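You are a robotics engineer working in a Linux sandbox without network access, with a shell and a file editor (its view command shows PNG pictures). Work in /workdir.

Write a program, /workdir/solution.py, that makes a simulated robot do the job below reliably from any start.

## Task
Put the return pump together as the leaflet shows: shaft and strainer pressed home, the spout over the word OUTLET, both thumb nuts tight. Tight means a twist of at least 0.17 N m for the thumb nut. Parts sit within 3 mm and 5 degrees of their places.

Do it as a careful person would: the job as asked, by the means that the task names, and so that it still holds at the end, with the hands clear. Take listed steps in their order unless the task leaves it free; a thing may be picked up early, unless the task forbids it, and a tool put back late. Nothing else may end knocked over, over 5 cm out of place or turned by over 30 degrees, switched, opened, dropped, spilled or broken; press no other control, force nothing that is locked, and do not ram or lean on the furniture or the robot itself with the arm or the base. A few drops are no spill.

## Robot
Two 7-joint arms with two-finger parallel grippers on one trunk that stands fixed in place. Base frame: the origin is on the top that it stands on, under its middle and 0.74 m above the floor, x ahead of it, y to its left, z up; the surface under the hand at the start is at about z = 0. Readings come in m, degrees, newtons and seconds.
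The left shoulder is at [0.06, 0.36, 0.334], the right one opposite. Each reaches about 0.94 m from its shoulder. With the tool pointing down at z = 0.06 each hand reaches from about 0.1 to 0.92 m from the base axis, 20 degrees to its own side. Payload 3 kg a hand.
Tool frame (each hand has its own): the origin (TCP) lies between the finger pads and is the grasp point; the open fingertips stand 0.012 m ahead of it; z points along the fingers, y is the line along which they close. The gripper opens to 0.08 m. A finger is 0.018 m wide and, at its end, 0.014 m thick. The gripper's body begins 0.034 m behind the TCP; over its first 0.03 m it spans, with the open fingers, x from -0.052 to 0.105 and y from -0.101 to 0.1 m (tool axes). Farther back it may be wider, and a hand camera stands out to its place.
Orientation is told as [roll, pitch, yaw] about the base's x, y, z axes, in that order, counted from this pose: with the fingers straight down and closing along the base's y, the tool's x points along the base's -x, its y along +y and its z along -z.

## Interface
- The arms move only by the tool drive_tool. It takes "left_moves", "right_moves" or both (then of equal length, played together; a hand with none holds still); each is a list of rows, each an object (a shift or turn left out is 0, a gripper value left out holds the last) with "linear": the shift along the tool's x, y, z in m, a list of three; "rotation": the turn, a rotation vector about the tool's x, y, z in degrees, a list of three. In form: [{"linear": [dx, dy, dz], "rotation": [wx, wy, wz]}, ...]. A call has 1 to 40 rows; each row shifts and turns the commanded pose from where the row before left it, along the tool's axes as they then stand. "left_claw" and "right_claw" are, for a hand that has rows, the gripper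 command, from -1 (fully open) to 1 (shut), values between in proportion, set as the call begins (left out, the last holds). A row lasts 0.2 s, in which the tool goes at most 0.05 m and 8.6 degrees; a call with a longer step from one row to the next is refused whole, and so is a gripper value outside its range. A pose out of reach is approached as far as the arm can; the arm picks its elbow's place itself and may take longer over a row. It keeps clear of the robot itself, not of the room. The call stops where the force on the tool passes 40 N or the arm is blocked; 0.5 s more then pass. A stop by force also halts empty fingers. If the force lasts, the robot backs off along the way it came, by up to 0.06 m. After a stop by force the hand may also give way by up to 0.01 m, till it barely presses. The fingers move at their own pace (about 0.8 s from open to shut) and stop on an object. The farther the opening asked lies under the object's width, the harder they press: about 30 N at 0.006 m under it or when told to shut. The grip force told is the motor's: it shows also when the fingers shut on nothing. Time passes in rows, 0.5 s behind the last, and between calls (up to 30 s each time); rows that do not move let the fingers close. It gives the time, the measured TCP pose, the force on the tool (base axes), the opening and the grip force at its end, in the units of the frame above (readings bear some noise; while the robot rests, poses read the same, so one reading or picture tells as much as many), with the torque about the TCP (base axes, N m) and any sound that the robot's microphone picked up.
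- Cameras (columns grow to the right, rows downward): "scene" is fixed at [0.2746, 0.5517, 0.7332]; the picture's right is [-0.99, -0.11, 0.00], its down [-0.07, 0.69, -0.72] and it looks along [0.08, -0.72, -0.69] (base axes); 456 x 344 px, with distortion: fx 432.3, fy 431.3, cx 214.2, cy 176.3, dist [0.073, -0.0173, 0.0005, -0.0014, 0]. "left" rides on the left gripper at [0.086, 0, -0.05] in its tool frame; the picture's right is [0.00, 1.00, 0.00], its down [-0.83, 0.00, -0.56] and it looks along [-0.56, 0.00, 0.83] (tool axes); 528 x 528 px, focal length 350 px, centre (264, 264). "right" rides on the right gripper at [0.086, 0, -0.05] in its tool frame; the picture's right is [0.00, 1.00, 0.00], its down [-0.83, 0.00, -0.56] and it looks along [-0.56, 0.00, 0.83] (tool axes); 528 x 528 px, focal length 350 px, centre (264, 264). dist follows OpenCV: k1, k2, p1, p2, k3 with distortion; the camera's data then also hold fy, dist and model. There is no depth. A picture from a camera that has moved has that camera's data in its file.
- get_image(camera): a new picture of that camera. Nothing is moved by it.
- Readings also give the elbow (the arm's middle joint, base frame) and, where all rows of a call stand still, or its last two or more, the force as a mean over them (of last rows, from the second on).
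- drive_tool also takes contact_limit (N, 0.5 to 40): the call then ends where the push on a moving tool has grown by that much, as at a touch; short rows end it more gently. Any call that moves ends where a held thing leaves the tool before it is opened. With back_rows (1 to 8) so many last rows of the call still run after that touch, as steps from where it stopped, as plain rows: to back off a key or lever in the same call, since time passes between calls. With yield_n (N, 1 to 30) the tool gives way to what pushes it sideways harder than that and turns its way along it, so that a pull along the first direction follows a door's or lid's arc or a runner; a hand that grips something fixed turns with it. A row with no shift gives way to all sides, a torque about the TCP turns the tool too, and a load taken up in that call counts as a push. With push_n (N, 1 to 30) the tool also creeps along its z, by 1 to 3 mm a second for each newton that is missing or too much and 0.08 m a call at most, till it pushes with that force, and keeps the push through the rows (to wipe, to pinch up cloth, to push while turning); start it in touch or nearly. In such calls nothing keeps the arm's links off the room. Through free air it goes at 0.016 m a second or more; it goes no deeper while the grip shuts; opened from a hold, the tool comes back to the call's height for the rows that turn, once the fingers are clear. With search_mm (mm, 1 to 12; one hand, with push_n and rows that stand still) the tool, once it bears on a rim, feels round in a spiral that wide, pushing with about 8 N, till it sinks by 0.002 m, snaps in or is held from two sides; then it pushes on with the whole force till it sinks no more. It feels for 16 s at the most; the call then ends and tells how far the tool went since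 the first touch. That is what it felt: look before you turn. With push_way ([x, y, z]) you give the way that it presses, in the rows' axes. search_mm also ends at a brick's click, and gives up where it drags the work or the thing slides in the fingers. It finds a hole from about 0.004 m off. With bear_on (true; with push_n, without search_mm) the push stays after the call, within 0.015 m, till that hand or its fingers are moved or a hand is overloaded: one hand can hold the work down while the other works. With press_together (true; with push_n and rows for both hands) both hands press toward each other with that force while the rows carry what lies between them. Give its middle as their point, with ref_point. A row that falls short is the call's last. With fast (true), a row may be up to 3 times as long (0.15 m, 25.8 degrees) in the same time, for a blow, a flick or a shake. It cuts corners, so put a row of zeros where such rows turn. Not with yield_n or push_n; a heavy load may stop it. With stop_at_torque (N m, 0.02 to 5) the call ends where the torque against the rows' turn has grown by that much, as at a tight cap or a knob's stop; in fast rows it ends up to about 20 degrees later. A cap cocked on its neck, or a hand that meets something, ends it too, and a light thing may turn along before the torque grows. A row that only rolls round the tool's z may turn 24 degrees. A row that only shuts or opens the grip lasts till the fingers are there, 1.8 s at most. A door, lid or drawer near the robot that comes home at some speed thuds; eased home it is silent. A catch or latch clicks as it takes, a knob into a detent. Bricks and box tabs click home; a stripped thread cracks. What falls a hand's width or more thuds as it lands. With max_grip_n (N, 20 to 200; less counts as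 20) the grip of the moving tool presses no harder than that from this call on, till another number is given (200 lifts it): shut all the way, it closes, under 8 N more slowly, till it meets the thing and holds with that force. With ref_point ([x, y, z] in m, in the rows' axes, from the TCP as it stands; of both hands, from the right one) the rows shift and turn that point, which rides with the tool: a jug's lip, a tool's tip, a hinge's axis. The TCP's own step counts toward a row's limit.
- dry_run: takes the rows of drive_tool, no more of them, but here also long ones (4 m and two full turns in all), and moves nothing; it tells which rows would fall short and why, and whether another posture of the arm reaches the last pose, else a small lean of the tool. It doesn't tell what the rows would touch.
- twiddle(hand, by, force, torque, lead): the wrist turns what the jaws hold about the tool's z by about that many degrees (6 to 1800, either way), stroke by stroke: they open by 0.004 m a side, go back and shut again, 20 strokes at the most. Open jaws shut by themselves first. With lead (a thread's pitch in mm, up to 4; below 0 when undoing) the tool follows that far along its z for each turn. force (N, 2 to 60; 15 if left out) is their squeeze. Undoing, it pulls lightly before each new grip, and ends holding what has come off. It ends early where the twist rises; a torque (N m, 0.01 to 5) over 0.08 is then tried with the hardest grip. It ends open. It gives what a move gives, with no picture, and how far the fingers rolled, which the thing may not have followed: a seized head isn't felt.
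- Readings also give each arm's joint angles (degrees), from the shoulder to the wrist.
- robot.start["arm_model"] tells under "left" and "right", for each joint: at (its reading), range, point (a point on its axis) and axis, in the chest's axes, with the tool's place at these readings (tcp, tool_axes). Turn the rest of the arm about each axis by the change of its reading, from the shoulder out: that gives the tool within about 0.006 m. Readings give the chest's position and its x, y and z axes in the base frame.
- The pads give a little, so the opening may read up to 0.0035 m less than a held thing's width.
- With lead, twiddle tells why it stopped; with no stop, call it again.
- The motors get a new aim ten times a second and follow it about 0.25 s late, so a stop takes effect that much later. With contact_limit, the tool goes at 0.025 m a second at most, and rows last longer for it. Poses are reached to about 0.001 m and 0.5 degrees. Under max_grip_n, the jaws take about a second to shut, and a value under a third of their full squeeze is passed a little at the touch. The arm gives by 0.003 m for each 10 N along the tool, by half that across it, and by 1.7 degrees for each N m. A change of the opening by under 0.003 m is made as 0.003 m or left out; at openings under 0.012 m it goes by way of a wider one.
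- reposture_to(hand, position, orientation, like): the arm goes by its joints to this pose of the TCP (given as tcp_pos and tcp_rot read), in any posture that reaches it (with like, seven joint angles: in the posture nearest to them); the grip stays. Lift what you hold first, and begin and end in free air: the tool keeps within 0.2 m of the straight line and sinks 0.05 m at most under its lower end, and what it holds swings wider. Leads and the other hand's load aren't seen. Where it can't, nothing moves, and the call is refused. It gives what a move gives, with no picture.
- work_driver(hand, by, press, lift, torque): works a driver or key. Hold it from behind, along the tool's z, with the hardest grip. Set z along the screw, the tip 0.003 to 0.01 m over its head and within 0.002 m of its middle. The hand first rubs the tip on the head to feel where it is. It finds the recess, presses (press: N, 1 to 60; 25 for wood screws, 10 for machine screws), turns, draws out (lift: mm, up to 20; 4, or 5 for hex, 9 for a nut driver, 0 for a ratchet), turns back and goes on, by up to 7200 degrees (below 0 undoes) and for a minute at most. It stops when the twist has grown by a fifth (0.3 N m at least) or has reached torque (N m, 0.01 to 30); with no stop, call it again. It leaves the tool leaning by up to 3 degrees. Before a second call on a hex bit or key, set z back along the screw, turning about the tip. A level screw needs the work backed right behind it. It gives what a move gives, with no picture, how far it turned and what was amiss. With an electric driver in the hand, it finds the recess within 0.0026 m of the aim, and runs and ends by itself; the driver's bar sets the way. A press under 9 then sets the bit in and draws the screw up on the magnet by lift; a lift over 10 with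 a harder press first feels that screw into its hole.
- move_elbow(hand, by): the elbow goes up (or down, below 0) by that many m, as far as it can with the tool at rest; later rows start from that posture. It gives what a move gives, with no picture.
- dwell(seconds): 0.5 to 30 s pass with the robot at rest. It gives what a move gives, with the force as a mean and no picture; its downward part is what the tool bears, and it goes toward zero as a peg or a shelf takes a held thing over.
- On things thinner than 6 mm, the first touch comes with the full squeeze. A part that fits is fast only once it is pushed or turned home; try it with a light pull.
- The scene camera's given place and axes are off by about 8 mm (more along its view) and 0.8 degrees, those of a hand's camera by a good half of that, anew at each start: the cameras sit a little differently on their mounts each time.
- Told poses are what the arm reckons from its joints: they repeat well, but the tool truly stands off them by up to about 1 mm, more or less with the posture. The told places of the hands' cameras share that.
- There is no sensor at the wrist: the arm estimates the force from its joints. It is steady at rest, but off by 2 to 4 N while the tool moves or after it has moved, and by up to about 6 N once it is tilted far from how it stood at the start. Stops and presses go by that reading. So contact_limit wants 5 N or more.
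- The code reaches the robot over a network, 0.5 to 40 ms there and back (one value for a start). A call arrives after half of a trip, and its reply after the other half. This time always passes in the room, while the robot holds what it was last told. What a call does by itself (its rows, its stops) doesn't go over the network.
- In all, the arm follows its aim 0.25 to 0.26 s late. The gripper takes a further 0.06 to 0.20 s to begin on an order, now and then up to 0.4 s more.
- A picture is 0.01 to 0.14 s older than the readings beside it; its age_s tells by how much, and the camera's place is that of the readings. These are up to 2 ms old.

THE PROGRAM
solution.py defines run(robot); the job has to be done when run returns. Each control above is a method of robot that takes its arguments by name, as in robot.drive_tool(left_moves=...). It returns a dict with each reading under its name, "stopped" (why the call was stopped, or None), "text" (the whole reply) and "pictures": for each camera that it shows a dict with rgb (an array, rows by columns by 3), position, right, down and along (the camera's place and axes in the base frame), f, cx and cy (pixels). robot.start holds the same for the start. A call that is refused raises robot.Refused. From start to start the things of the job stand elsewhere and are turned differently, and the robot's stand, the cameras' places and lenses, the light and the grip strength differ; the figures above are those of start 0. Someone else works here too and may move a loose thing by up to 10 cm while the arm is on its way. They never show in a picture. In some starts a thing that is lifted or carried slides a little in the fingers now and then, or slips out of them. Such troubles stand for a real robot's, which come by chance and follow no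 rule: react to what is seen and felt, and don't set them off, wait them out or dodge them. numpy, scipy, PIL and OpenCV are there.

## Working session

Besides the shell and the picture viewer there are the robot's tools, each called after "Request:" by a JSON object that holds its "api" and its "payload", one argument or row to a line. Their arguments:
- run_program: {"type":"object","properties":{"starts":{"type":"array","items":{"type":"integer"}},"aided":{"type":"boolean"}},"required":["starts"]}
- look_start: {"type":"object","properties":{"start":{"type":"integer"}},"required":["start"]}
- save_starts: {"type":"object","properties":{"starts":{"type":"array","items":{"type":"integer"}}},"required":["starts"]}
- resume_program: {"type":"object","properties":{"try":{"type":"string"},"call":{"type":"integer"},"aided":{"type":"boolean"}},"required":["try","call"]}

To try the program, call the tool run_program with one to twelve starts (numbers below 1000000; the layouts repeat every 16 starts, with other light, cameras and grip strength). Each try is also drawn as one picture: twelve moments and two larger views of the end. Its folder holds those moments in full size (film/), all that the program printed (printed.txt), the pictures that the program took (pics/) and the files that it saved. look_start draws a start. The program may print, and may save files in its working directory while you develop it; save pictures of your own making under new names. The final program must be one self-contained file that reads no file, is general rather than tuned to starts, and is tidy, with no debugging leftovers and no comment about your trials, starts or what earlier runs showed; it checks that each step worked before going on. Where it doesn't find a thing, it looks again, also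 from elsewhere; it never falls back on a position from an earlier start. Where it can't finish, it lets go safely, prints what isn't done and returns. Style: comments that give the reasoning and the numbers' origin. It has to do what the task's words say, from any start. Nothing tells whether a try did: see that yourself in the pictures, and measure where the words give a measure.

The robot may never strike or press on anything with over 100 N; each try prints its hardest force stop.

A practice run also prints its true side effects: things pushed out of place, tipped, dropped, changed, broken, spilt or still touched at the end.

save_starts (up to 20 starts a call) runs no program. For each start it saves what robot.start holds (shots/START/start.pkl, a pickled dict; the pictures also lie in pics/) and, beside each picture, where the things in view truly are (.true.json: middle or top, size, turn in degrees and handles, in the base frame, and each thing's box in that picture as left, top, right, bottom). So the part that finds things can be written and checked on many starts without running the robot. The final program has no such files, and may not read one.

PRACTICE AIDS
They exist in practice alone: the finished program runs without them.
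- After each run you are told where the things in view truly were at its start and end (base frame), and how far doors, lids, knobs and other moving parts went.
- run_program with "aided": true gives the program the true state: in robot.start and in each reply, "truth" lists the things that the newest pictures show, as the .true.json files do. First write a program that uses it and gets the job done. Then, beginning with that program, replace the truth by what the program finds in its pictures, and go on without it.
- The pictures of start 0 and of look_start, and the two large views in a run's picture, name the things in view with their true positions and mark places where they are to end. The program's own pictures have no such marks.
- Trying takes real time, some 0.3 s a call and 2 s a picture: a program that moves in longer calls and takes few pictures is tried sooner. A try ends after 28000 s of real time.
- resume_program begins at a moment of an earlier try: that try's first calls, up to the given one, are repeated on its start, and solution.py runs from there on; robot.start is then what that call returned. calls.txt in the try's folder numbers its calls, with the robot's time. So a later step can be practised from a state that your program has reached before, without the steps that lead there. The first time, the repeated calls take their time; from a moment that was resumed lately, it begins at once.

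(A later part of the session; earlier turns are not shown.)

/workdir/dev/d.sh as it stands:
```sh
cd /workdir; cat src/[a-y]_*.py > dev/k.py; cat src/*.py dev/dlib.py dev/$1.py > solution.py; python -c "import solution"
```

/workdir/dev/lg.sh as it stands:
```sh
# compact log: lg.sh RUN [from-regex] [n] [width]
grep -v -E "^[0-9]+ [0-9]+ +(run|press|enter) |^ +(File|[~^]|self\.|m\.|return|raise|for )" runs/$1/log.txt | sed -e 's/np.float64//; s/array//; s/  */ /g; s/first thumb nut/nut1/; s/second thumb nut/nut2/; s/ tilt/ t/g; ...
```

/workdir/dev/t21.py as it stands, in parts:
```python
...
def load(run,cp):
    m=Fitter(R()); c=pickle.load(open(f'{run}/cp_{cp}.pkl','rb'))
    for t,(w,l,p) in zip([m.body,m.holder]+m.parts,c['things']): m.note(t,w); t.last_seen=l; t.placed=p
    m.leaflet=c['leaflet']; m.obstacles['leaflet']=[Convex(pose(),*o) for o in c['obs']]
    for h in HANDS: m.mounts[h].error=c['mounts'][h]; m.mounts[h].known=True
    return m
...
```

Request:
{"api": "run_program", "payload": {
  "starts": [0,2,4,8,10,11,12,14],
  "aided": true
}}

```text
start 0: the program ran to its end; ended at 1158 s after 734 calls; force stops 0; side effects: none; picture: runs/043_start0/film.png
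truly, at the start (base frame, m): impeller middle [0.296, 0.044, 0.033], turned -42.0 degrees; orange seal ring middle [0.145, 0.077, 0.021], turned -74.0 degrees; blue pump cover middle [0.142, -0.193, 0.021], turned 61.0 degrees; ceramic shaft middle [0.119, 0.166, 0.051], turned -74.0 degrees; thumb nut middle [0.285, -0.353, 0.013], turned 62.0 degrees; thumb nut middle [0.237, -0.427, 0.013], turned 158.0 degrees; intake strainer middle [0.447, -0.345, 0.018], turned 138.0 degrees; leaflet middle [0.577, -0.037, 0.133], turned -106.0 degrees
truly, at the end (base frame, m): impeller middle [0.29, -0.12, 0.074], turned -108.0 degrees; orange seal ring middle [0.29, -0.12, 0.086], turned -115.0 degrees; blue pump cover middle [0.273, -0.119, 0.109], turned -91.0 degrees; ceramic shaft middle [0.29, -0.12, 0.071], turned 0.0 degrees; thumb nut middle [0.29, -0.074, 0.111], turned 31.0 degrees; thumb nut middle [0.29, -0.166, 0.111], turned -41.0 degrees; intake strainer middle [0.504, -0.248, 0.024], turned 134.0 degrees; leaflet middle [0.577, -0.037, 0.133], turned -106.0 degrees
strainer: no grip on it is in reach
strainer: no grip on it is in reach
strainer: no grip on it is in reach
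strainer: no grip on it is in reach
strainer: no grip on it is in reach
strainer: no grip on it is in reach
strainer: no grip on it is in reach
strainer: no grip on it is in reach
strainer: no grip on it is in reach
strainer: no grip on it is in reach
strainer: no grip on it is in reach
FAILED Trouble('the strainer could not be fitted')
['strainer not fitted']

start 2: the program ran to its end; ended at 1810 s after 972 calls; force stops 0; side effects: none; picture: runs/043_start2/film.png
truly, at the start (base frame, m): impeller middle [0.207, 0.318, 0.033], turned 159.0 degrees; orange seal ring middle [0.353, 0.368, 0.021], turned -109.0 degrees; ceramic shaft middle [0.384, 0.456, 0.051], turned -109.0 degrees; thumb nut middle [0.24, -0.003, 0.013], turned 83.0 degrees; thumb nut middle [0.084, -0.039, 0.013], turned 64.0 degrees; intake strainer middle [0.373, -0.022, 0.018], turned 35.0 degrees; leaflet middle [0.62, 0.069, 0.133], turned -95.0 degrees; pump parts holder middle [0.365, 0.401, 0.014], turned -109.0 degrees
truly, at the end (base frame, m): orange seal ring middle [0.29, 0.18, 0.086], turned -151.0 degrees; blue pump cover middle [0.274, 0.181, 0.109], turned -91.0 degrees; thumb nut middle [0.29, 0.134, 0.112], turned 47.0 degrees; thumb nut middle [0.29, 0.226, 0.111], turned -33.0 degrees; intake strainer middle [0.29, 0.181, 0.138], turned -31.0 degrees; pump parts holder middle [0.365, 0.401, 0.014], turned -109.0 degrees; leaflet middle [0.62, 0.069, 0.133], turned -95.0 degrees
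cover: it does not go onto its seat
cover: it does not go onto its seat
cover: it does not go onto its seat
cover: the right hand did not arrive: out of reach
cover: it does not go onto its seat
first thumb nut: the left hand did not arrive: stopped in row 8 (left hand): the held thing left the tool; the commanded pose is now the measured one
done

start 4: the program ran to its end; ended at 1457 s after 934 calls; force stops 1, the hardest at 40 N; side effects: none; picture: runs/043_start4/film.png
truly, at the start (base frame, m): impeller middle [0.221, 0.069, 0.033], turned -158.0 degrees; orange seal ring middle [0.128, 0.135, 0.021], turned -83.0 degrees; blue pump cover middle [0.144, -0.094, 0.021], turned 12.0 degrees; ceramic shaft middle [0.118, 0.227, 0.051], turned -83.0 degrees; thumb nut middle [0.203, -0.211, 0.013], turned 101.0 degrees; thumb nut middle [0.216, -0.279, 0.013], turned 35.0 degrees; intake strainer middle [0.35, -0.424, 0.018], turned 14.0 degrees; leaflet middle [0.65, -0.04, 0.133], turned -82.0 degrees
truly, at the end (base frame, m): orange seal ring middle [0.29, -0.12, 0.086], turned -167.0 degrees; blue pump cover middle [0.274, -0.12, 0.109], turned -91.0 degrees; thumb nut middle [0.29, -0.166, 0.111], turned -72.0 degrees; thumb nut middle [0.29, -0.074, 0.111], turned -3.0 degrees; intake strainer middle [0.29, -0.121, 0.138], turned -30.0 degrees; leaflet middle [0.65, -0.04, 0.133], turned -82.0 degrees; pump parts holder middle [0.124, 0.17, 0.014], turned -83.0 degrees
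impeller: the left hand did not arrive: stopped in row 3 (left hand): the force on the tool passed its limit at 40 N (the readings are from after the stop); the commanded pose is now the measured one
impeller: it does not show on its seat
second thumb nut: the fingers did not get hold of it
strainer: the right arm did not arrive: None
done

start 8: the program ran to its end; ended at 1078 s after 729 calls; force stops 0; side effects: none; picture: runs/043_start8/film.png
truly, at the start (base frame, m): impeller middle [0.072, 0.196, 0.033], turned -87.0 degrees; orange seal ring middle [0.184, 0.201, 0.021], turned -75.0 degrees; blue pump cover middle [0.342, -0.436, 0.021], turned -163.0 degrees; thumb nut middle [0.158, -0.215, 0.013], turned 54.0 degrees; thumb nut middle [0.355, -0.187, 0.013], turned 105.0 degrees; intake strainer middle [0.338, -0.129, 0.018], turned -6.0 degrees; leaflet middle [0.553, -0.038, 0.133], turned -70.0 degrees
truly, at the end (base frame, m): blue pump cover middle [0.274, -0.019, 0.109], turned -91.0 degrees; thumb nut middle [0.29, -0.066, 0.111], turned -91.0 degrees; thumb nut middle [0.29, 0.026, 0.111], turned 21.0 degrees; intake strainer middle [0.29, -0.019, 0.138], turned -19.0 degrees; leaflet middle [0.553, -0.038, 0.133], turned -70.0 degrees; pump parts holder middle [0.175, 0.234, 0.014], turned -75.0 degrees
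done

start 10: the program ran to its end; ended at 1076 s after 739 calls; force stops 0; side effects: none; picture: runs/043_start10/film.png
truly, at the start (base frame, m): orange seal ring middle [0.268, 0.167, 0.021], turned -70.0 degrees; blue pump cover middle [0.362, -0.246, 0.021], turned 170.0 degrees; ceramic shaft middle [0.236, 0.254, 0.051], turned -70.0 degrees; thumb nut middle [0.235, -0.33, 0.013], turned 140.0 degrees; thumb nut middle [0.256, -0.389, 0.013], turned -138.0 degrees; intake strainer middle [0.237, -0.255, 0.018], turned 132.0 degrees; leaflet middle [0.563, 0.057, 0.133], turned -81.0 degrees
truly, at the end (base frame, m): blue pump cover middle [0.274, -0.02, 0.109], turned -90.0 degrees; thumb nut middle [0.29, -0.066, 0.111], turned -134.0 degrees; thumb nut middle [0.29, 0.026, 0.111], turned 127.0 degrees; intake strainer middle [0.291, -0.021, 0.138], turned 15.0 degrees; leaflet middle [0.563, 0.057, 0.133], turned -81.0 degrees; pump parts holder middle [0.256, 0.199, 0.014], turned -70.0 degrees
done

start 11: the program ran to its end; ended at 1410 s after 874 calls; force stops 0; side effects: none; picture: runs/043_start11/film.png
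truly, at the start (base frame, m): impeller middle [0.468, -0.223, 0.033], turned -6.0 degrees; orange seal ring middle [0.246, 0.218, 0.021], turned -79.0 degrees; blue pump cover middle [0.063, -0.153, 0.021], turned 85.0 degrees; ceramic shaft middle [0.228, 0.309, 0.051], turned -79.0 degrees; thumb nut middle [0.206, -0.078, 0.013], turned -158.0 degrees; thumb nut middle [0.265, -0.286, 0.013], turned -90.0 degrees; intake strainer middle [0.23, -0.519, 0.018], turned 178.0 degrees; leaflet middle [0.642, -0.2, 0.133], turned -94.0 degrees
truly, at the end (base frame, m): impeller middle [0.29, -0.12, 0.075], turned -7.0 degrees; blue pump cover middle [0.274, -0.12, 0.109], turned -91.0 degrees; ceramic shaft middle [0.29, -0.12, 0.071], turned -30.0 degrees; thumb nut middle [0.29, -0.074, 0.111], turned 63.0 degrees; thumb nut middle [0.29, -0.166, 0.111], turned -12.0 degrees; intake strainer middle [0.29, -0.12, 0.138], turned -43.0 degrees; leaflet middle [0.642, -0.2, 0.133], turned -94.0 degrees; pump parts holder middle [0.239, 0.252, 0.014], turned -79.0 degrees
second thumb nut: it does not go onto its seat
second thumb nut: the left hand did not arrive: out of reach
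done

start 12: the program ran to its end; ended at 1282 s after 905 calls; force stops 0; side effects: none; picture: runs/043_start12/film.png
truly, at the start (base frame, m): impeller middle [0.121, 0.223, 0.033], turned 70.0 degrees; orange seal ring middle [0.256, 0.188, 0.021], turned -124.0 degrees; blue pump cover middle [0.236, -0.506, 0.021], turned -141.0 degrees; ceramic shaft middle [0.308, 0.265, 0.051], turned -124.0 degrees; thumb nut middle [0.176, 0.056, 0.013], turned 164.0 degrees; thumb nut middle [0.279, -0.16, 0.013], turned -127.0 degrees; intake strainer middle [0.125, -0.114, 0.018], turned -16.0 degrees; leaflet middle [0.557, 0.056, 0.133], turned -111.0 degrees
truly, at the end (base frame, m): blue pump cover middle [0.273, -0.019, 0.109], turned -89.0 degrees; thumb nut middle [0.29, -0.066, 0.112], turned -175.0 degrees; thumb nut middle [0.29, 0.026, 0.111], turned -177.0 degrees; intake strainer middle [0.29, -0.019, 0.138], turned 22.0 degrees; leaflet middle [0.557, 0.056, 0.133], turned -111.0 degrees; pump parts holder middle [0.275, 0.217, 0.014], turned -124.0 degrees
second thumb nut: it has not run down its stud
second thumb nut: it has not run down its stud
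first thumb nut: the left hand did not arrive: out of reach
done

start 14: the program ran to its end; ended at 994 s after 647 calls; force stops 0; side effects: none; picture: runs/043_start14/film.png
truly, at the start (base frame, m): impeller middle [0.215, -0.104, 0.033], turned -82.0 degrees; orange seal ring middle [0.216, 0.179, 0.021], turned -57.0 degrees; blue pump cover middle [0.394, -0.188, 0.021], turned 44.0 degrees; thumb nut middle [0.397, -0.052, 0.013], turned -42.0 degrees; thumb nut middle [0.131, -0.234, 0.013], turned -83.0 degrees; intake strainer middle [0.266, -0.349, 0.018], turned -121.0 degrees; leaflet middle [0.608, -0.141, 0.133], turned -92.0 degrees
truly, at the end (base frame, m): impeller middle [0.153, -0.067, 0.016], turned -146.0 degrees; orange seal ring middle [0.216, 0.179, 0.021], turned -57.0 degrees; blue pump cover middle [0.394, -0.188, 0.021], turned 44.0 degrees; ceramic shaft middle [0.29, -0.02, 0.071], turned -30.0 degrees; thumb nut middle [0.397, -0.052, 0.013], turned -42.0 degrees; thumb nut middle [0.131, -0.234, 0.013], turned -83.0 degrees; intake strainer middle [0.266, -0.349, 0.018], turned -121.0 degrees
impeller: the left hand did not arrive: stopped in row 7 (left hand): the held thing left the tool; the commanded pose is now the measured one
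impeller: the impeller was not found
impeller: the impeller was not found
impeller: the impeller was not found
impeller: the impeller was not found
impeller: the impeller was not found
impeller: the impeller was not found
impeller: the impeller was not found
impeller: the impeller was not found
impeller: the impeller was not found
impeller: the impeller was not found
FAILED Trouble('the impeller could not be fitted')
['impeller not fitted', 'seal ring not fitted', 'cover not fitted', 'first thumb nut not fitted', 'second thumb nut not fitted', 'strainer not fitted', 'first thumb nut not tight', 'second thumb nut not tight']
```

```bash
cd /workdir; for s in 8 12 2; do echo == $s; grep -E "stroke|TIGHTEN|RUNDOWN|TROUBLE.*nut|onpump.*nut|! run" runs/043_start$s/log.txt | sed 's/first thumb nut/n1/; s/second thumb nut/n2/; s/  */ /g; s/, / /g' | cut -c1-150; done
```

```text
== 8
304 454 onpump n1 1 0.83 [-0.1 -0.4 0.4] est [290.1 25.6 117.7] tilt 1.1 | true-est [-0.1 0.4 -0.7] tilt 0 z [0.099 0.135] shot 38
402 620 onpump n1 1 0.83 [ 0.3 -0.1 -0.6] est [290.6 25.5 110.7] tilt 0.3 | true-est [-0.6 0.5 0.3] tilt 0 z [0.093 0.129] shot 40
402 620 RUNDOWN n1 [(0.109 1 -90.0) (0.013 90 54.0) (0.111 0 20.0)]
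481 727 onpump n2 1 0.76 [ 2.5 -0. 0.3] est [290.8 -68.3 117.5] tilt 1.6 | true-est [-0.8 2.3 -0.5] tilt 0 z [0.099 0.135] shot 47
575 889 ! run left [290.7 -66.3 124.8] F ('inst' [1.3 -0.8 0.4]) T -0.14 gap 0.0232 stopped in row 4 (left hand): the torque grew by the amount asked;
580 892 onpump n2 1 0.73 [0.5 0.2 0.9] est [291. -66.6 112.4] tilt 0.4 | true-est [-1. 0.6 -1.4] tilt 0 z [0.093 0.13] shot 49
580 892 RUNDOWN n2 [(0.109 0 -91.0) (0.111 0 -82.0) (0.111 0 21.0)]
595 910 stroke left inf [0.04 0.17 -0.13 -0.0 0.13 0.15 -0.11 0.04 -0.05 0.06]
598 914 stroke left 0.32 [0.71]
603 918 TIGHTEN n2 [(0.109 0 -91.0) (0.111 0 -91.0) (0.111 0 21.0)]
618 936 stroke left inf [0.08 0.02 -0.01 -0.02 -0.01 0.13 -0.02 0.14 -0.11 0.02]
622 942 stroke left 0.29 [-0.07 0.35]
627 946 TIGHTEN n1 [(0.109 0 -91.0) (0.111 0 -91.0) (0.111 0 21.0)]
642 963 stroke left inf [0.04 0.09 0.06 -0.16 -0.12 -0.07 -0.0 -0.0 -0.36 -0.15]
645 968 stroke left 0.24 [0.55]
650 973 TIGHTEN n2 [(0.109 0 -91.0) (0.111 0 -91.0) (0.111 0 21.0)]
== 12
325 500 onpump n1 1 0.82 [ 0.5 -0.2 0.1] est [289.3 26.1 117.8] tilt 1.6 | true-est [ 0.7 -0.1 -0.8] tilt 0 z [0.099 0.135] shot 41
431 677 onpump n1 1 0.9 [-0.2 0.3 -0.2] est [290. 27.1 111.4] tilt 0.4 | true-est [ 0. -1.1 -0.4] tilt 0 z [0.092 0.129] shot 43
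431 677 RUNDOWN n1 [(0.11 4 -90.0) (0.013 90 164.0) (0.111 0 167.0)]
509 779 onpump n2 1 0.98 [-0.4 0.1 -0.5] est [289.9 -64.6 117.3] tilt 0.3 | true-est [ 0.1 -1.4 -0.3] tilt 0 z [0.099 0.135] shot 50
562 871 ! run left [289.7 -66. 127.8] F ('inst' [2.0 -1.6 -0.6]) T -0.29 gap 0.0234 stopped in row 3 (left hand): the torque grew by the amount asked;
566 876 ! run left [289.2 -66.4 127.5] F ('inst' [2.2 0.7 -0.9]) T -0.17 gap 0.0234 stopped in row 4 (left hand): the torque grew by the amount asked;
570 881 ! run left [289.3 -66.4 127.3] F ('inst' [0.9 1.4 1.0]) T -0.07 gap 0.0236 stopped in row 3 (left hand): the torque grew by the amount asked; 
574 885 ! run left [290. -66.2 127.4] F ('inst' [1.3 0.6 0.8]) T -0.27 gap 0.0234 stopped in row 2 (left hand): the torque grew by the amount asked; t
578 890 ! run left [289.7 -66.3 127.3] F ('inst' [2.5 -1.4 -0.9]) T -0.19 gap 0.0234 stopped in row 3 (left hand): the torque grew by the amount asked
582 894 ! run left [289.7 -66.1 127.3] F ('inst' [3.1 -1.1 0.9]) T -0.37 gap 0.0236 stopped in row 3 (left hand): the torque grew by the amount asked;
586 898 ! run left [289.8 -66.1 127.2] F ('inst' [2.5 1.7 -0.4]) T -0.03 gap 0.0236 stopped in row 2 (left hand): the torque grew by the amount asked;
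590 902 ! run left [289.6 -66.7 127.9] F ('inst' [2.6 0.8 0.5]) T -0.16 gap 0.0234 stopped in row 3 (left hand): the torque grew by the amount asked; 
594 907 ! run left [289.8 -66.5 127.9] F ('inst' [3.0 -3.2 0.0]) T -0.19 gap 0.0236 stopped in row 2 (left hand): the torque grew by the amount asked;
598 910 ! run left [289.6 -65.9 127.7] F ('inst' [4.4 -0.6 0.2]) T -0.41 gap 0.0236 stopped in row 2 (left hand): the torque grew by the amount asked;
602 914 ! run left [289.7 -66.2 127.5] F ('inst' [2.6 -2.5 -1.0]) T -0.34 gap 0.0236 stopped in row 3 (left hand): the torque grew by the amount asked
606 919 ! run left [289.6 -66.4 127.4] F ('inst' [4.7 -0.1 -0.4]) T -0.31 gap 0.0236 stopped in row 3 (left hand): the torque grew by the amount asked
610 922 ! run left [289.5 -66.1 127.1] F ('inst' [2.6 -1.3 0.7]) T -0.12 gap 0.0236 stopped in row 2 (left hand): the torque grew by the amount asked;
615 927 onpump n2 1 0.7 [ 0.4 0.5 -0.8] est [290.2 -65.2 114.5] tilt 0.8 | true-est [-0.2 -0.8 -0.5] tilt 0 z [0.095 0.132] shot 52
615 927 TROUBLE n2 it has not run down its stud
615 927 RUNDOWN n2 [(0.11 2 -90.0) (0.114 0 -2.0) (0.111 1 170.0)]
621 936 ! run left [289.3 -65.5 127.8] F ('inst' [0.0 1.2 -0.2]) T -0.17 gap 0.0236 stopped in row 2 (left hand): the torque grew by the amount asked;
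625 940 ! run left [289.1 -65.8 128.9] F ('inst' [1.2 1.9 1.1]) T -0.21 gap 0.0236 stopped in row 3 (left hand): the torque grew by the amount asked; 
629 944 ! run left [288.9 -65.4 129. ] F ('inst' [2.1 -3.8 -0.4]) T -0.14 gap 0.0236 stopped in row 2 (left hand): the torque grew by the amount asked
633 947 ! run left [288.9 -65.6 127.9] F ('inst' [1.5 1.8 2.7]) T -0.14 gap 0.0236 stopped in row 2 (left hand): the torque grew by the amount asked; 
637 951 ! run left [289. -65.7 128.4] F ('inst' [1.5 -2.3 -0.9]) T -0.22 gap 0.0236 stopped in row 3 (left hand): the torque grew by the amount asked;
641 956 ! run left [289.4 -66.2 128. ] F ('inst' [2.4 2.0 1.4]) T -0.21 gap 0.0236 stopped in row 3 (left hand): the torque grew by the amount asked; 
645 960 ! run left [289.2 -65.8 128.4] F ('inst' [2.8 -0.3 -0.5]) T -0.15 gap 0.0236 stopped in row 2 (left hand): the torque grew by the amount asked
649 964 ! run left [289. -65.4 128.1] F ('inst' [0.7 0.5 0.2]) T -0.28 gap 0.0236 stopped in row 3 (left hand): the torque grew by the amount asked; t
653 968 ! run left [289.1 -65.6 127.9] F ('inst' [2.8 0.4 0.0]) T -0.12 gap 0.0238 stopped in row 2 (left hand): the torque grew by the amount asked; 
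657 972 ! run left [289.2 -65.5 127.6] F ('inst' [2.2 -0.4 -1.1]) T -0.11 gap 0.0238 stopped in row 2 (left hand): the torque grew by the amount asked
661 976 ! run left [289.1 -65.4 127.9] F ('inst' [2.3 -1.0 -1.6]) T -0.07 gap 0.0236 stopped in row 3 (left hand): the torque grew by the amount asked
670 986 onpump n2 1 0.69 [ 0.1 0.2 -0.4] est [290.1 -65.1 114.4] tilt 0.2 | true-est [-0.1 -0.9 -1.4] tilt 0 z [0.095 0.131] shot 54
670 986 TROUBLE n2 it has not run down its stud
670 986 RUNDOWN n2 [(0.11 1 -90.0) (0.113 0 168.0) (0.111 1 175.0)]
677 996 ! run left [289.3 -65.9 126.6] F ('inst' [2.4 0.7 0.0]) T -0.04 gap 0.0238 stopped in row 3 (left hand): the torque grew by the amount asked; 
681 1000 ! run left [289.2 -65.7 127.2] F ('inst' [0.9 1.2 1.5]) T 0.13 gap 0.0234 stopped in row 3 (left hand): the torque grew by the amount asked; 
689 1012 ! run left [289.4 -65.8 127.1] F ('inst' [4.0 1.5 0.7]) T -0.09 gap 0.0234 stopped in row 5 (left hand): the torque grew by the amount asked;
693 1018 ! run left [289.4 -65.8 127.4] F ('inst' [2.1 0.6 1.8]) T -0.14 gap 0.0234 stopped in row 3 (left hand): the torque grew by the amount asked;
697 1023 ! run left [289.5 -66.3 127.1] F ('inst' [1.4 -1.2 0.8]) T -0.06 gap 0.0234 stopped in row 2 (left hand): the torque grew by the amount asked
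701 1027 ! run left [289.2 -65.8 126.8] F ('inst' [1.4 -0.6 0.4]) T -0.15 gap 0.0236 stopped in row 2 (left hand): the torque grew by the amount asked
705 1030 ! run left [289.2 -65.8 126.6] F ('inst' [2.7 -1.1 0.0]) T -0.01 gap 0.0234 stopped in row 3 (left hand): the torque grew by the amount asked
709 1035 ! run left [289.1 -65.7 127.1] F ('inst' [1.9 -0.5 0.7]) T -0.17 gap 0.0236 stopped in row 2 (left hand): the torque grew by the amount asked
713 1039 ! run left [289.2 -65.7 126.9] F ('inst' [2.3 -1.7 0.1]) T 0.03 gap 0.0234 stopped in row 3 (left hand): the torque grew by the amount asked;
717 1043 ! run left [289.3 -65.6 127.3] F ('inst' [1.9 -0.7 0.0]) T -0.22 gap 0.0236 stopped in row 2 (left hand): the torque grew by the amount asked
721 1047 ! run left [289.5 -65.8 127.1] F ('inst' [2.3 -0.7 2.1]) T -0.15 gap 0.0234 stopped in row 2 (left hand): the torque grew by the amount asked
726 1051 onpump n2 1 0.71 [ 0.1 0.5 -1.6] est [290.4 -64.9 113.2] tilt 0.7 | true-est [-0.4 -1.1 -1.2] tilt 0 z [0.094 0.131] shot 56
726 1051 RUNDOWN n2 [(0.109 1 -90.0) (0.112 0 -124.0) (0.111 1 176.0)]
741 1069 stroke left inf [-0.15 -0.1 0.04 -0.13 -0.07 0.0 -0.15 -0.14 -0.08 -0.12]
748 1078 stroke left 0.17 [-0.03 -0.03 0.04 0.14 0.27]
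753 1082 TIGHTEN n2 [(0.109 1 -90.0) (0.112 0 -163.0) (0.111 1 177.0)]
759 1092 TROUBLE n1 the left hand did not arrive: out of reach
760 1092 TIGHTEN n1 [(0.109 1 -90.0) (0.112 0 -156.0) (0.111 1 -180.0)]
785 1130 stroke right inf [0.03 0.03 0.01 -0.02 -0.02 0.02 0.07 0.06 0.09 -0.05]
788 1135 stroke right 0.3 [0.55]
793 1140 TIGHTEN n1 [(0.109 1 -90.0) (0.112 0 -155.0) (0.111 1 -179.0)]
814 1171 stroke left inf [-0.18 -0.14 -0.06 -0.18 -0.21 -0.03 -0.04 -0.08 -0.06 -0.17]
823 1182 stroke left 0.17 [-0.18 0.12 0.07 0.14 0.05 0.01 0.18]
828 1186 TIGHTEN n2 [(0.109 1 -90.0) (0.112 0 157.0) (0.111 1 -178.0)]
== 2
517 1122 TROUBLE n1 the left hand did not arrive: stopped in row 8 (left hand): the held thing left the tool; the commanded pose is now the measured o
522 1126 onpump n1 1 0.0 [-0. -0. 0.] est [289.9 226.5 111.5] tilt 0.0 | true-est [ -49.9 -229.5 -98.5] tilt 90 z [0.0 0.025] shot 60
598 1252 onpump n1 1 0.87 [-0.5 -0. -0.1] est [289.9 227.2 117.5] tilt 0.3 | true-est [ 0.1 -1.2 -0.5] tilt 0 z [0.099 0.135] shot 68
699 1426 onpump n1 1 0.8 [ 0.1 -0.1 -0.8] est [289.9 226.5 110.8] tilt 0.4 | true-est [ 0.1 -0.5 0.2] tilt 0 z [0.093 0.129] shot 70
699 1426 RUNDOWN n1 [(0.11 3 -90.0) (0.013 90 83.0) (0.111 0 -40.0)]
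744 1485 onpump n2 1 0.77 [-0.7 -0.4 -1.1] est [289.5 135.4 116.4] tilt 0.7 | true-est [ 0.5 -1.4 0.6] tilt 0 z [0.099 0.135] shot 74
833 1645 ! run right [289.9 134.5 126.7] F ('inst' [0.1 3.0 0.2]) T 0.01 gap 0.0235 stopped in row 5 (right hand): the torque grew by the amount asked
837 1650 ! run right [289.7 134.3 126.8] F ('inst' [-2.0 -0.2 0.9]) T 0.02 gap 0.0235 stopped in row 3 (right hand): the torque grew by the amount ask
845 1662 ! run right [289.4 134.5 126. ] F ('inst' [-1.4 2.7 1.9]) T 0.05 gap 0.0237 stopped in row 2 (right hand): the torque grew by the amount aske
850 1666 onpump n2 1 1.0 [ 0.1 0.1 -0.8] est [289.9 134.6 111.6] tilt 0.4 | true-est [ 0.1 -0.6 0.4] tilt 0 z [0.093 0.13] shot 76
850 1666 RUNDOWN n2 [(0.109 0 -91.0) (0.112 0 52.0) (0.111 0 -33.0)]
865 1684 stroke right inf [0.0 0.04 -0.02 0.02 -0.04 0.05 0.03 0.04 0.07 0.1]
869 1690 stroke right 0.32 [0.27 0.38]
874 1694 TIGHTEN n2 [(0.109 0 -91.0) (0.112 0 49.0) (0.111 0 -33.0)]
889 1712 stroke right inf [0.02 -0.02 -0.04 0.0 0.05 0.01 0.08 0.07 0.01 0.02]
892 1717 stroke right 0.3 [0.45]
897 1721 TIGHTEN n1 [(0.109 0 -91.0) (0.112 0 49.0) (0.111 0 -33.0)]
912 1738 stroke right inf [0.01 0.04 0.12 0.09 0.13 0.0 0.03 -0.01 -0.03 0.0]
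916 1744 stroke right 0.3 [0.17 0.38]
921 1749 TIGHTEN n2 [(0.109 0 -91.0) (0.112 0 47.0) (0.111 0 -33.0)]
```

```bash
cd /workdir; awk '$1>=753 && $1<=786' runs/043_start12/log.txt | cut -c1-170 | head -20; sed -n '754,762p' runs/043_start12/calls.txt; python - <<'E'
import pickle
s=pickle.load(open('/workdir/runs/043_start12/shots.pkl','rb'))
for k in s:
    if 700<k[3]<830: print(k[3],k[0],k[2][k[0]+'_joint angles'],k[2][k[0]+'_tcp_rot'],k[2][k[0]+'_tcp_pos'])
E
for s in 0 4 10 11; do echo == $s; grep -E "stroke|TIGHTEN|RUNDOWN|! run" runs/043_start$s/log.txt | sed 's/first thumb nut/n1/; s/second thumb nut/n2/; s/  */ /g; s/, / /g' | cut -c1-110 | grep -v " inf "; done
```

```text
753 1082 TIGHTEN second thumb nut [(0.109, 1, -90.0), (0.112, 0, -163.0), (0.111, 1, 177.0)]
753 1082 CHECKPOINT t0 cpu 75
756 1086      run left [289.6  26.9 185.2] F [3.21, 0.14, 0.92] T 0.0 gap 0.0364   
758 1090      run left [289.3  26.3 124.2] F ('inst', [0.8, 0.9, -0.1]) T 0.06 gap 0.0364   
759 1092      run left [284.8  31.  123. ] F ('inst', [-11.6, 13.0, 2.8]) T -0.61 gap 0.0362   
759 1092 TROUBLE first thumb nut the left hand did not arrive: out of reach
760 1092 TIGHTEN first thumb nut [(0.109, 1, -90.0), (0.112, 0, -156.0), (0.111, 1, -180.0)]
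760 1092 CHECKPOINT t1 cpu 75
772 1114      run right [289.3  26.7 185.4] F [1.13, -0.96, 0.73] T 0.02 gap 0.0358   
774 1119      run right [290.3  27.7 125.4] F ('inst', [2.3, -2.6, 1.6]) T 0.17 gap 0.0358   
775 1121      run right [290.1  27.8 125. ] F ('inst', [3.2, -1.4, 1.1]) T 0.04 gap 0.0358   
776 1122      run right [290.1  27.7 124.7] F ('inst', [2.5, -1.2, 1.3]) T 0.03 gap 0.0358   
777 1123      run right [290.1  27.6 124.5] F ('inst', [2.5, 0.5, 2.4]) T 0.03 gap 0.0358   
778 1124      run right [290.1  27.5 125. ] F ('inst', [1.8, 0.1, 2.4]) T 0.01 gap 0.0358   
779 1125      run right [290.2  27.5 124.8] F ('inst', [1.3, -0.3, 2.2]) T -0.02 gap 0.0358   
780 1126      run right [290.2  27.5 124.6] F ('inst', [3.2, -1.1, 1.3]) T -0.02 gap 0.0358   
781 1127      run right [290.2  27.4 124.5] F ('inst', [1.7, -0.7, 1.0]) T 0.02 gap 0.0358   
782 1128      run right [290.2  27.4 125.2] F ('inst', [1.5, -0.2, 1.3]) T 0.07 gap 0.0358   
783 1128      run right [290.1  27.4 124.8] F ('inst', [0.7, -0.7, 0.7]) T 0.06 gap 0.0358   
784 1129      run right [290.2  27.3 124.6] F ('inst', [1.5, -0.6, 1.8]) T 0.09 gap 0.0358   
754 1083.3 s reposture_to
755 1085.1 s reposture_to
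756 1085.8 s drive_tool
757 1085.9 s get_image
758 1089.8 s drive_tool
759 1091.7 s drive_tool
760 1091.7 s get_image
761 1092.6 s drive_tool
762 1092.7 s dry_run
726 left [30.5, 2.5, 31.1, 140.1, -1.9, 37.7, -27.4] [-0.1, -0.2, -90.4] [0.2888, -0.0652, 0.1869]
729 left [30.5, 2.3, 31.0, 140.0, -1.7, 37.9, -27.1] [-0.1, -0.1, -89.9] [0.2895, -0.0649, 0.1881]
753 left [29.4, 2.5, 32.2, 140.1, -2.0, 37.8, -26.5] [0.0, -0.1, -89.8] [0.2885, -0.0657, 0.1874]
757 left [91.0, -11.7, -37.4, 154.3, -12.2, 35.8, -25.8] [-0.1, 0.0, -90.0] [0.2896, 0.0269, 0.1852]
760 left [91.8, 0.2, -36.1, 156.1, 1.4, 24.6, 13.5] [-0.2, 0.9, -40.9] [0.2848, 0.031, 0.123]
773 right [40.3, -2.8, 19.2, 146.4, 1.3, 36.1, -31.7] [-0.2, 0.0, 90.1] [0.2893, 0.0267, 0.1854]
793 right [41.3, -2.6, 18.1, 146.2, 1.7, 36.3, -32.2] [0.2, -0.1, 90.3] [0.2897, 0.0272, 0.185]
802 left [41.8, 2.5, 19.7, 140.1, -1.4, 37.6, -27.3] [0.0, 0.0, -89.9] [0.2899, -0.0647, 0.1854]
828 left [41.4, 2.4, 20.2, 140.2, -1.1, 37.5, -27.4] [-0.1, -0.1, -89.8] [0.2888, -0.0648, 0.1855]
== 0
451 722 RUNDOWN n1 [(0.11 1 -90.0) (0.111 0 31.0) (0.013 90 158.0)]
581 940 ! run left [ 289.9 -166. 125.2] F ('inst' [-1.1 -1.1 -0.3]) T -0.19 gap 0.0239 stopped in row 5 (left 
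585 946 ! run left [ 289.8 -165.6 125.7] F ('inst' [-0.4 -0.5 -0.5]) T -0.13 gap 0.0239 stopped in row 3 (left
590 950 RUNDOWN n2 [(0.109 0 -91.0) (0.111 0 32.0) (0.111 0 -3.0)]
611 974 stroke left 0.01 [-0.07 -0.23 -0.05 0.04]
616 978 TIGHTEN n2 [(0.109 0 -91.0) (0.111 0 32.0) (0.111 0 -32.0)]
634 1000 stroke left 0.06 [0.16]
639 1004 TIGHTEN n1 [(0.109 0 -91.0) (0.111 0 31.0) (0.111 0 -32.0)]
658 1027 stroke left 0.03 [0.03 0.19]
663 1032 TIGHTEN n2 [(0.109 0 -91.0) (0.111 0 31.0) (0.111 0 -41.0)]
== 4
595 960 RUNDOWN n1 [(0.11 1 -90.0) (0.013 90 101.0) (0.111 0 -6.0)]
764 1244 ! run left [ 290.3 -166.1 124.9] F ('inst' [-0.1 -1.3 -0.4]) T -0.11 gap 0.0235 stopped in row 3 (lef
769 1248 RUNDOWN n2 [(0.109 0 -91.0) (0.111 0 -53.0) (0.111 0 -3.0)]
788 1270 stroke left 0.37 [0.25 0.61]
793 1274 TIGHTEN n2 [(0.109 0 -91.0) (0.111 0 -71.0) (0.111 0 -3.0)]
811 1296 stroke left 0.37 [0.47]
816 1300 TIGHTEN n1 [(0.109 0 -91.0) (0.111 0 -71.0) (0.111 0 -3.0)]
835 1323 stroke left 0.35 [0.29 0.45]
840 1328 TIGHTEN n2 [(0.109 0 -91.0) (0.111 0 -72.0) (0.111 0 -3.0)]
== 10
396 609 RUNDOWN n1 [(0.109 0 -90.0) (0.012 90 -130.0) (0.112 0 -49.0)]
526 822 RUNDOWN n2 [(0.109 0 -90.0) (0.112 0 -178.0) (0.112 0 -49.0)]
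553 853 stroke left 0.22 [-0.04 -0.11 -0.19 -0.05 -0.1 0.01 -0.1 -0.14 0.06 0.03]
566 868 stroke left 0.22 [0.0 0.09 -0.08 -0.03 -0.18 0.05 -0.02 -0.07 -0.24 -0.13]
579 882 stroke left 0.22 [-0.04 0.04 -0.11 -0.08 -0.03 0.04 -0.08 -0.05 0.05 -0.07]
584 890 stroke left 0.22 [0.14 0.31]
589 894 TIGHTEN n2 [(0.109 0 -89.0) (0.111 0 -134.0) (0.112 0 -44.0)]
617 928 stroke left 0.22 [-0.13 -0.07 -0.06 -0.07 -0.01 0.03 0.02 0.08 -0.08 -0.04]
629 942 stroke left 0.22 [0.03 -0.12 -0.03 -0.02 -0.03 0.02 0.07 0.03 0.25]
634 947 TIGHTEN n1 [(0.109 0 -91.0) (0.111 0 -133.0) (0.111 0 126.0)]
654 971 stroke left 0.24 [0.09 0.22 0.32]
659 975 TIGHTEN n2 [(0.109 0 -90.0) (0.111 0 -134.0) (0.111 0 127.0)]
== 11
468 769 RUNDOWN n1 [(0.109 1 -90.0) (0.111 0 62.0) (0.013 90 -90.0)]
713 1197 ! run left [ 289.9 -166.4 124.3] F ('inst' [-2.1 2.3 0.2]) T -0.11 gap 0.0235 stopped in row 3 (left 
718 1201 RUNDOWN n2 [(0.109 0 -91.0) (0.111 0 64.0) (0.111 0 -7.0)]
736 1223 stroke left 0.39 [0.33 0.56]
741 1227 TIGHTEN n2 [(0.109 0 -91.0) (0.111 0 64.0) (0.111 0 -11.0)]
759 1250 stroke left 0.38 [0.44]
764 1254 TIGHTEN n1 [(0.109 0 -91.0) (0.111 0 63.0) (0.111 0 -11.0)]
783 1278 stroke left 0.36 [0.21 0.42]
788 1282 TIGHTEN n2 [(0.109 0 -91.0) (0.111 0 63.0) (0.111 0 -12.0)]
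```

```bash
cd /workdir; sh dev/lg.sh 043_start2 "CHECKPOINT 2" 95 185
```

```text
230 377 CHECKPOINT 2 cpu 57
230 377 PLAN cover [ 214.7 -239.6 20.9] ((3.3), 'right', 'tilt', 45, 'camera up', 'w', 29, '', ([289.9, 180.5, 88.4]))
234 384 refit cover 0.94 est [ 215.3 -239.6 21.1] t 0.0 | err [-0.3 -0.4 -0.1] t 0 z [0.0, 0.042] shot 31
237 386 refit cover 0.94 est [ 215.1 -239.7 21.7] t 0.0 | err [-0.1 -0.3 -0.7] t 0 z [0.0, 0.042] shot 32
239 392 shut right 0.0282 [ 203.1 -249.6 41.4]
242 396 TAKE gap 0.0282
250 405 inhand 1 0.53 est [275.5 181.2 132.2] t 3.2 | err [-0.5 -0.2 0.8] t 2 z [0.11, 0.155] moved(tool) [ 1.6 -0.4 3.1] [0.2 3. 0.2] pump [0.3 0.5 0.1] shot 33
250 405 inhand 1 0.53 est [275.5 181.2 132.2] t 3.2 | err [-0.5 -0.2 0.8] t 2 z [0.11, 0.155] moved(tool) [ 1.6 -0.4 3.1] [0.2 3. 0.2] pump [0.3 0.5 0.1] shot 33
254 441 ! enter right [289.2 181.2 144.5] F ('inst', [-3.0, 1.2, 1.0]) T -0.05 gap 0.0282 stopped in row 6 (right hand): the force on the tool changed by as much as was asked; the 
257 445 ENTER False level 100.6 off [-0.2 0.9]
259 447 inhand 1 0.58 est [273.8 181.5 135.1] t 0.7 | err [-0.8 -0.5 0.9] t 2 z [0.113, 0.16] moved(tool) [-0.2 0. 0.4] [-0.3 0.5 0.1] pump [0.2 0.4 0.1] shot 34
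259 447 inhand 1 0.58 est [273.8 181.5 135.1] t 0.7 | err [-0.8 -0.5 0.9] t 2 z [0.113, 0.16] moved(tool) [-0.2 0. 0.4] [-0.3 0.5 0.1] pump [0.2 0.4 0.1] shot 34
263 483 ! enter right [289. 180.9 143.6] F ('inst', [-2.6, -0.2, 1.3]) T 0.08 gap 0.0282 stopped in row 7 (right hand): the force on the tool changed by as much as was asked; the 
267 489 ENTER False level 100.2 off [-0.5 0.7]
269 490 inhand 1 0.59 est [273.8 181. 134.8] t 0.5 | err [-0.8 0. 1.2] t 2 z [0.112, 0.16] moved(tool) [ 0. 0.1 -0.3] [-0.4 -0. 0. ] pump [0.1 0.4 0.1] shot 35
269 490 inhand 1 0.59 est [273.8 181. 134.8] t 0.5 | err [-0.8 0. 1.2] t 2 z [0.112, 0.16] moved(tool) [ 0. 0.1 -0.3] [-0.4 -0. 0. ] pump [0.1 0.4 0.1] shot 35
273 526 ! enter right [289.3 181.3 143.3] F ('inst', [-3.2, 0.8, 1.5]) T -0.01 gap 0.0283 stopped in row 7 (right hand): the force on the tool changed by as much as was asked; the 
278 540 ! enter right [285.6 183.8 140.6] F [-2.15, 2.02, 8.3] T -0.1 gap 0.0285 stopped in row 1 (right hand): it sank and bears again, or is held from two sides; the com |the right to
278 540 ENTER False level 97.9 off [-3.8 3.3]
279 542 TROUBLE cover it does not go onto its seat ['mount']
288 550 inhand 1 0.52 est [275.2 180.9 135.8] t 1.1 | err [-0.2 0.1 -0.8] t 2 z [0.112, 0.158] moved(tool) [ 2. 0. -0.7] [-0.4 0.6 -0.4] pump [0.3 0.6 0. ] shot 36
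288 550 inhand 1 0.52 est [275.2 180.9 135.8] t 1.1 | err [-0.2 0.1 -0.8] t 2 z [0.112, 0.158] moved(tool) [ 2. 0. -0.7] [-0.4 0.6 -0.4] pump [0.3 0.6 0. ] shot 36
292 585 ! enter right [288.8 180.7 144.3] F ('inst', [-1.7, 0.6, 1.2]) T 0.05 gap 0.0282 stopped in row 5 (right hand): the force on the tool changed by as much as was asked; the 
294 589 ENTER False level 103.5 off [-1. 0.6]
296 590 inhand 1 0.55 est [273.9 182.4 134.9] t 0.2 | err [-0.9 0.6 -0.9] t 0 z [0.113, 0.155] moved(tool) [ 0. -0.1 -0.4] [-0. -0.4 -0. ] pump [0.3 0.3 0.3] shot 37
296 590 inhand 1 0.55 est [273.9 182.4 134.9] t 0.2 | err [-0.9 0.6 -0.9] t 0 z [0.113, 0.155] moved(tool) [ 0. -0.1 -0.4] [-0. -0.4 -0. ] pump [0.3 0.3 0.3] shot 37
300 626 ! enter right [289.1 180.8 144.2] F ('inst', [-3.1, 1.5, 0.4]) T -0.1 gap 0.0282 stopped in row 5 (right hand): the force on the tool changed by as much as was asked; the 
302 629 ENTER False level 103.8 off [0.5 0.2]
304 630 inhand 1 0.54 est [274. 180.9 134.4] t 0.3 | err [-0. 0.1 -1.4] t 0 z [0.112, 0.155] moved(tool) [-0. -0.1 0.2] [ 0. -0. -0.] pump [0.2 0.5 0.1] shot 38
304 630 inhand 1 0.54 est [274. 180.9 134.4] t 0.3 | err [-0. 0.1 -1.4] t 0 z [0.112, 0.155] moved(tool) [-0. -0.1 0.2] [ 0. -0. -0.] pump [0.2 0.5 0.1] shot 38
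308 666 ! enter right [288.7 180.2 144.3] F ('inst', [-2.9, 0.6, 1.9]) T -0.03 gap 0.0282 stopped in row 4 (right hand): the force on the tool changed by as much as was asked; the 
311 680 ! enter right [291.1 175.7 137.6] F [-2.24, 0.3, 7.75] T 0.02 gap 0.0282 stopped in row 1 (right hand): it sank and bears again, or is held from two sides; the com |the right to
311 680 ENTER False level 97.3 off [ 2.4 -4.4]
312 681 TROUBLE cover it does not go onto its seat ['mount']
318 686 inhand 1 0.49 est [274. 181.1 135.4] t 0.9 | err [-0. 0.9 -0.4] t 2 z [0.111, 0.158] moved(tool) [ 0.1 -0.6 -0.4] [0.6 0.4 0.3] pump [ 0.2 0.4 -0. ] shot 39
318 686 inhand 1 0.49 est [274. 181.1 135.4] t 0.9 | err [-0. 0.9 -0.4] t 2 z [0.111, 0.158] moved(tool) [ 0.1 -0.6 -0.4] [0.6 0.4 0.3] pump [ 0.2 0.4 -0. ] shot 39
322 721 ! enter right [289.9 179.9 143.6] F ('inst', [-2.2, 2.6, 1.8]) T -0.09 gap 0.028 stopped in row 5 (right hand): the force on the tool changed by as much as was asked; the 
324 724 ENTER False level 103.3 off [0.5 0.2]
326 726 inhand 1 0.52 est [274.3 180.9 135.5] t 0.4 | err [-0.3 1.1 -0.5] t 0 z [0.113, 0.156] moved(tool) [-0. 0.2 -0.5] [ 0. -0.4 0.1] pump [0.1 0.4 0. ] shot 40
326 726 inhand 1 0.52 est [274.3 180.9 135.5] t 0.4 | err [-0.3 1.1 -0.5] t 0 z [0.113, 0.156] moved(tool) [-0. 0.2 -0.5] [ 0. -0.4 0.1] pump [0.1 0.4 0. ] shot 40
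330 761 ! enter right [288.4 180.3 143.3] F ('inst', [-1.8, 0.1, 0.9]) T 0.1 gap 0.028 stopped in row 5 (right hand): the force on the tool changed by as much as was asked; the 
332 764 ENTER False level 103.5 off [-0.7 0.6]
334 766 inhand 1 0.45 est [273.3 180.8 134.8] t 0.2 | err [-0.3 1.2 -0.8] t 0 z [0.113, 0.155] moved(tool) [-0.1 0.1 0. ] [ 0. -0.2 0.1] pump [0. 0.3 0. ] shot 41
334 766 inhand 1 0.45 est [273.3 180.8 134.8] t 0.2 | err [-0.3 1.2 -0.8] t 0 z [0.113, 0.155] moved(tool) [-0.1 0.1 0. ] [ 0. -0.2 0.1] pump [0. 0.3 0. ] shot 41
338 801 ! enter right [288.2 180.6 143.3] F ('inst', [-3.1, 0.2, 0.9]) T 0.09 gap 0.028 stopped in row 5 (right hand): the force on the tool changed by as much as was asked; the 
341 821 ENTER False level 100.5 off [-3.3 1.6]
342 823 TROUBLE cover it does not go onto its seat ['mount']
346 829 TROUBLE(rec) cover the right hand did not arrive: out of reach ['put_aside', 'set_down', 'carry', 'go', 'travel', 'leg', 'glide']
354 839 ! right [ 289.7 -149.3 41.6] F ('inst', [0.5, 1.2, 1.7]) T 0.05 gap 0.0275 stopped in row 15 (right hand): the force on the tool changed by as much as was asked; the 
359 842 refit cover 0.59 est [ 290.8 -132.1 21.1] t 0.0 | err [ 2.2 -0.9 -0.1] t 0 z [0.0, 0.042] shot 42
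359 842 PLAN cover [ 290.8 -132.1 21.1] ((1.3), 'right', 'tilt', 15, 'camera up', 'w', 29, '', ([289.9, 180.5, 88.4]))
362 847 refit cover 0.48 est [ 290.6 -132. 21.3] t 0.0 | err [ 2.4 -1. -0.3] t 0 z [0.0, 0.042] shot 43
365 848 refit cover 0.48 est [ 290.3 -132.2 21.5] t 0.0 | err [ 2.7 -0.8 -0.5] t 0 z [0.0, 0.042] shot 44
367 854 shut right 0.0274 [ 289.5 -148. 40.4]
370 858 TAKE gap 0.0274
379 868 inhand 1 0.54 est [274.4 180.5 135.4] t 0.2 | err [-0.4 1.5 -1.4] t 0 z [0.113, 0.156] moved(tool) [ 0.4 -0.8 -0.8] [ 0. -0.3 -0.2] pump [0.4 0.3 0.4] shot 45
389 886 inhand 2 0.59 est [274.3 180.7 135.1] t 0.0 | err [-0.3 2.3 -1.1] t 0 z [0.113, 0.155] moved(tool) [ 0.5 -0.2 -0.6] [-0.1 0. 0.1] pump [0.4 0.3 0.4] shot 46
393 893 ! enter right [289.1 181.8 143.3] F ('inst', [-0.5, 0.0, 1.8]) T 0.22 gap 0.0274 stopped in row 5 (right hand): the force on the tool changed by as much as was asked; the 
395 896 ENTER False level 103.2 off [-0.7 0.8]
397 898 inhand 1 0.61 est [274.2 181.7 135.6] t 0.4 | err [-0.2 1.3 -0.6] t 0 z [0.114, 0.156] moved(tool) [-0.5 -0.4 0.2] [-0.1 -0.4 0. ] pump [0.1 0.5 0.3] shot 47
407 915 inhand 2 0.59 est [274.1 181.9 135.2] t 0.2 | err [-0.1 1.1 -1.2] t 0 z [0.113, 0.155] moved(tool) [ 0.2 -0.6 -0.3] [-0.2 0.1 0.1] pump [0.1 0.5 0.3] shot 48
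411 922 ! enter right [288.8 181.8 143.3] F ('inst', [0.8, -0.5, 0.7]) T 0.12 gap 0.0272 stopped in row 5 (right hand): the force on the tool changed by as much as was asked; the 
413 925 ENTER False level 103.8 off [0.2 1.3]
415 927 inhand 1 0.6 est [273.8 181.5 134.3] t 0.5 | err [ 0.2 1.5 -1.3] t 0 z [0.112, 0.155] moved(tool) [-0.7 0.5 0.6] [ 0. -0.7 0.2] pump [0.2 0.3 0.1] shot 49
425 946 inhand 2 0.63 est [273.7 181.6 134.2] t 0.3 | err [ 0.3 1.4 -0.2] t 0 z [0.112, 0.155] moved(tool) [-0.7 0.6 0.7] [ 0. -0.4 0.1] pump [0.2 0.3 0.1] shot 50
429 953 ! enter right [290.6 181.3 143.6] F ('inst', [-0.6, 0.9, 2.6]) T 0.12 gap 0.0272 stopped in row 5 (right hand): the force on the tool changed by as much as was asked; the 
432 964 ! enter right [294.1 173.2 134.3] F [-1.09, -0.58, 8.2] T 0.1 gap 0.0272 stopped in row 1 (right hand): it sank and bears again, or is held from two sides; the com |the right to
432 964 ENTER False level 94.5 off [ 4.4 -7.7]
433 966 TROUBLE cover it does not go onto its seat ['mount']
439 970 inhand 1 0.52 est [273.9 181. 135.7] t 2.2 | err [ 0.1 2. -0.7] t 3 z [0.11, 0.16] moved(tool) [-0.7 0.2 -1. ] [-0.4 -2.2 -0.1] pump [0.1 0.2 0.4] shot 51
449 990 inhand 2 0.62 est [273.8 181.3 135. ] t 1.1 | err [0.2 1.7 0. ] t 3 z [0.11, 0.16] moved(tool) [-1. -0.1 -0.4] [-0.3 -1. -0.1] pump [0.1 0.2 0.4] shot 52
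453 996 ! enter right [289.2 180.9 143. ] F ('inst', [-1.6, -0.9, 1.7]) T 0.21 gap 0.0272 stopped in row 6 (right hand): the force on the tool changed by as much as was asked; the 
456 1002 ENTER False level 102.8 off [0.2 0.7]
458 1003 inhand 1 0.55 est [274.8 181. 135.3] t 0.2 | err [ 0.2 1. -1.3] t 0 z [0.113, 0.156] moved(tool) [ 0.5 -0.2 -0.3] [ 0.1 -0.3 0. ] pump [0.1 0.4 0.2] shot 53
468 1024 inhand 2 0.6 est [274.7 181.1 135. ] t 0.2 | err [-0.7 0.9 -1. ] t 0 z [0.113, 0.156] moved(tool) [ 0.7 -0.4 -0. ] [0.1 0.1 0.1] pump [0.1 0.4 0.2] shot 54
472 1030 ! enter right [288.8 181.2 143.1] F ('inst', [-0.2, 2.2, 0.9]) T 0.1 gap 0.0272 stopped in row 5 (right hand): the force on the tool changed by as much as was asked; the 
474 1034 ENTER False level 103.0 off [-0.2 0.8]
476 1035 inhand 1 0.55 est [272.9 181.2 135.4] t 0.3 | err [-0.9 0.8 -1.4] t 0 z [0.113, 0.156] moved(tool) [-0.1 0.1 -0.4] [ 0.2 -0.1 0. ] pump [0.3 0.3 0.3] shot 55
486 1055 inhand 2 0.59 est [272.9 181.2 135.2] t 0.1 | err [ 0.1 0.8 -1.2] t 0 z [0.113, 0.155] moved(tool) [-0.1 0.2 -0.5] [0.1 0.1 0.1] pump [0.3 0.3 0.3] shot 56
490 1062 ! enter right [289.5 180.7 142.9] F ('inst', [-1.9, 1.9, 5.6]) T 0.08 gap 0.0272 stopped in row 5 (right hand): the force on the tool changed by as much as was asked; the 
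493 1072 ! enter right [290.1 180. 128. ] F [-1.77, 0.65, 7.39] T 0.09 gap 0.0274 stopped in row 1 (right hand): it sank and bears again, or is held from two sides; the com ]|the right 
493 1072 ENTER True level 88.5 off [ 0.5 -0.7]
493 1072 PRESS True level 88.5
498 1076 onpump cover 1 0.95 [0.2 0.3 0.4] est [274.2 180.4 109.7] t 0.1 | err [-0.2 -0.4 -0.7] t 0 z [0.088, 0.13] shot 57
498 1076 CHECKPOINT 3 cpu 697
498 1076 PLAN nut1 [ 83.8 -38.3 12.8] ((11.3), 'left', 'tilt', 112, 'camera up', 'w', 60, 'relay', ([ 224. , -150. , 12.8]))
509 1111 refit nut1 0.94 est [ 83.8 -39. 12.8] t 88.2 | err [0.2 0. 0.2] t 90 z [0.0, 0.025] shot 58
512 1113 refit nut1 0.83 est [ 83.9 -39.2 12.8] t 88.8 | err [0.1 0.2 0.2] t 90 z [0.0, 0.025] shot 59
514 1119 shut left 0.0138 [ 82.5 -50.3 22.3]
517 1122 ! left [128.5 -46.1 101.2] F ('inst', [0.6, -1.2, -1.2]) T 0.06 gap 0.0 stopped in row 8 (left hand): the held thing left the tool; the commanded pose is now the 
517 1122 TAKE gap 0.0
517 1122 TROUBLE nut1 the left hand did not arrive: stopped in row 8 (left hand): the held thing left the tool; the commanded pose is now the measured one ['take', 'take', 'withdraw', '
522 1126 onpump nut1 1 0.0 [-0. -0. 0.] est [289.9 226.5 111.5] t 0.0 | err [ -49.9 -229.5 -98.5] t 90 z [0.0, 0.025] shot 60
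522 1126 spot nut1 est [105.8 48.9 11.3] t 76.8 | err [ 0.2 0.1 -0.3] t 77 z [-0.008, 0.029]
522 1126 PLAN nut1 [105.8 48.9 11.3] ((5.2), 'right', 'tilt', 78, 'camera down', 'w', 39, 'relay', ([ 307. , -197. , 12.8]))
```

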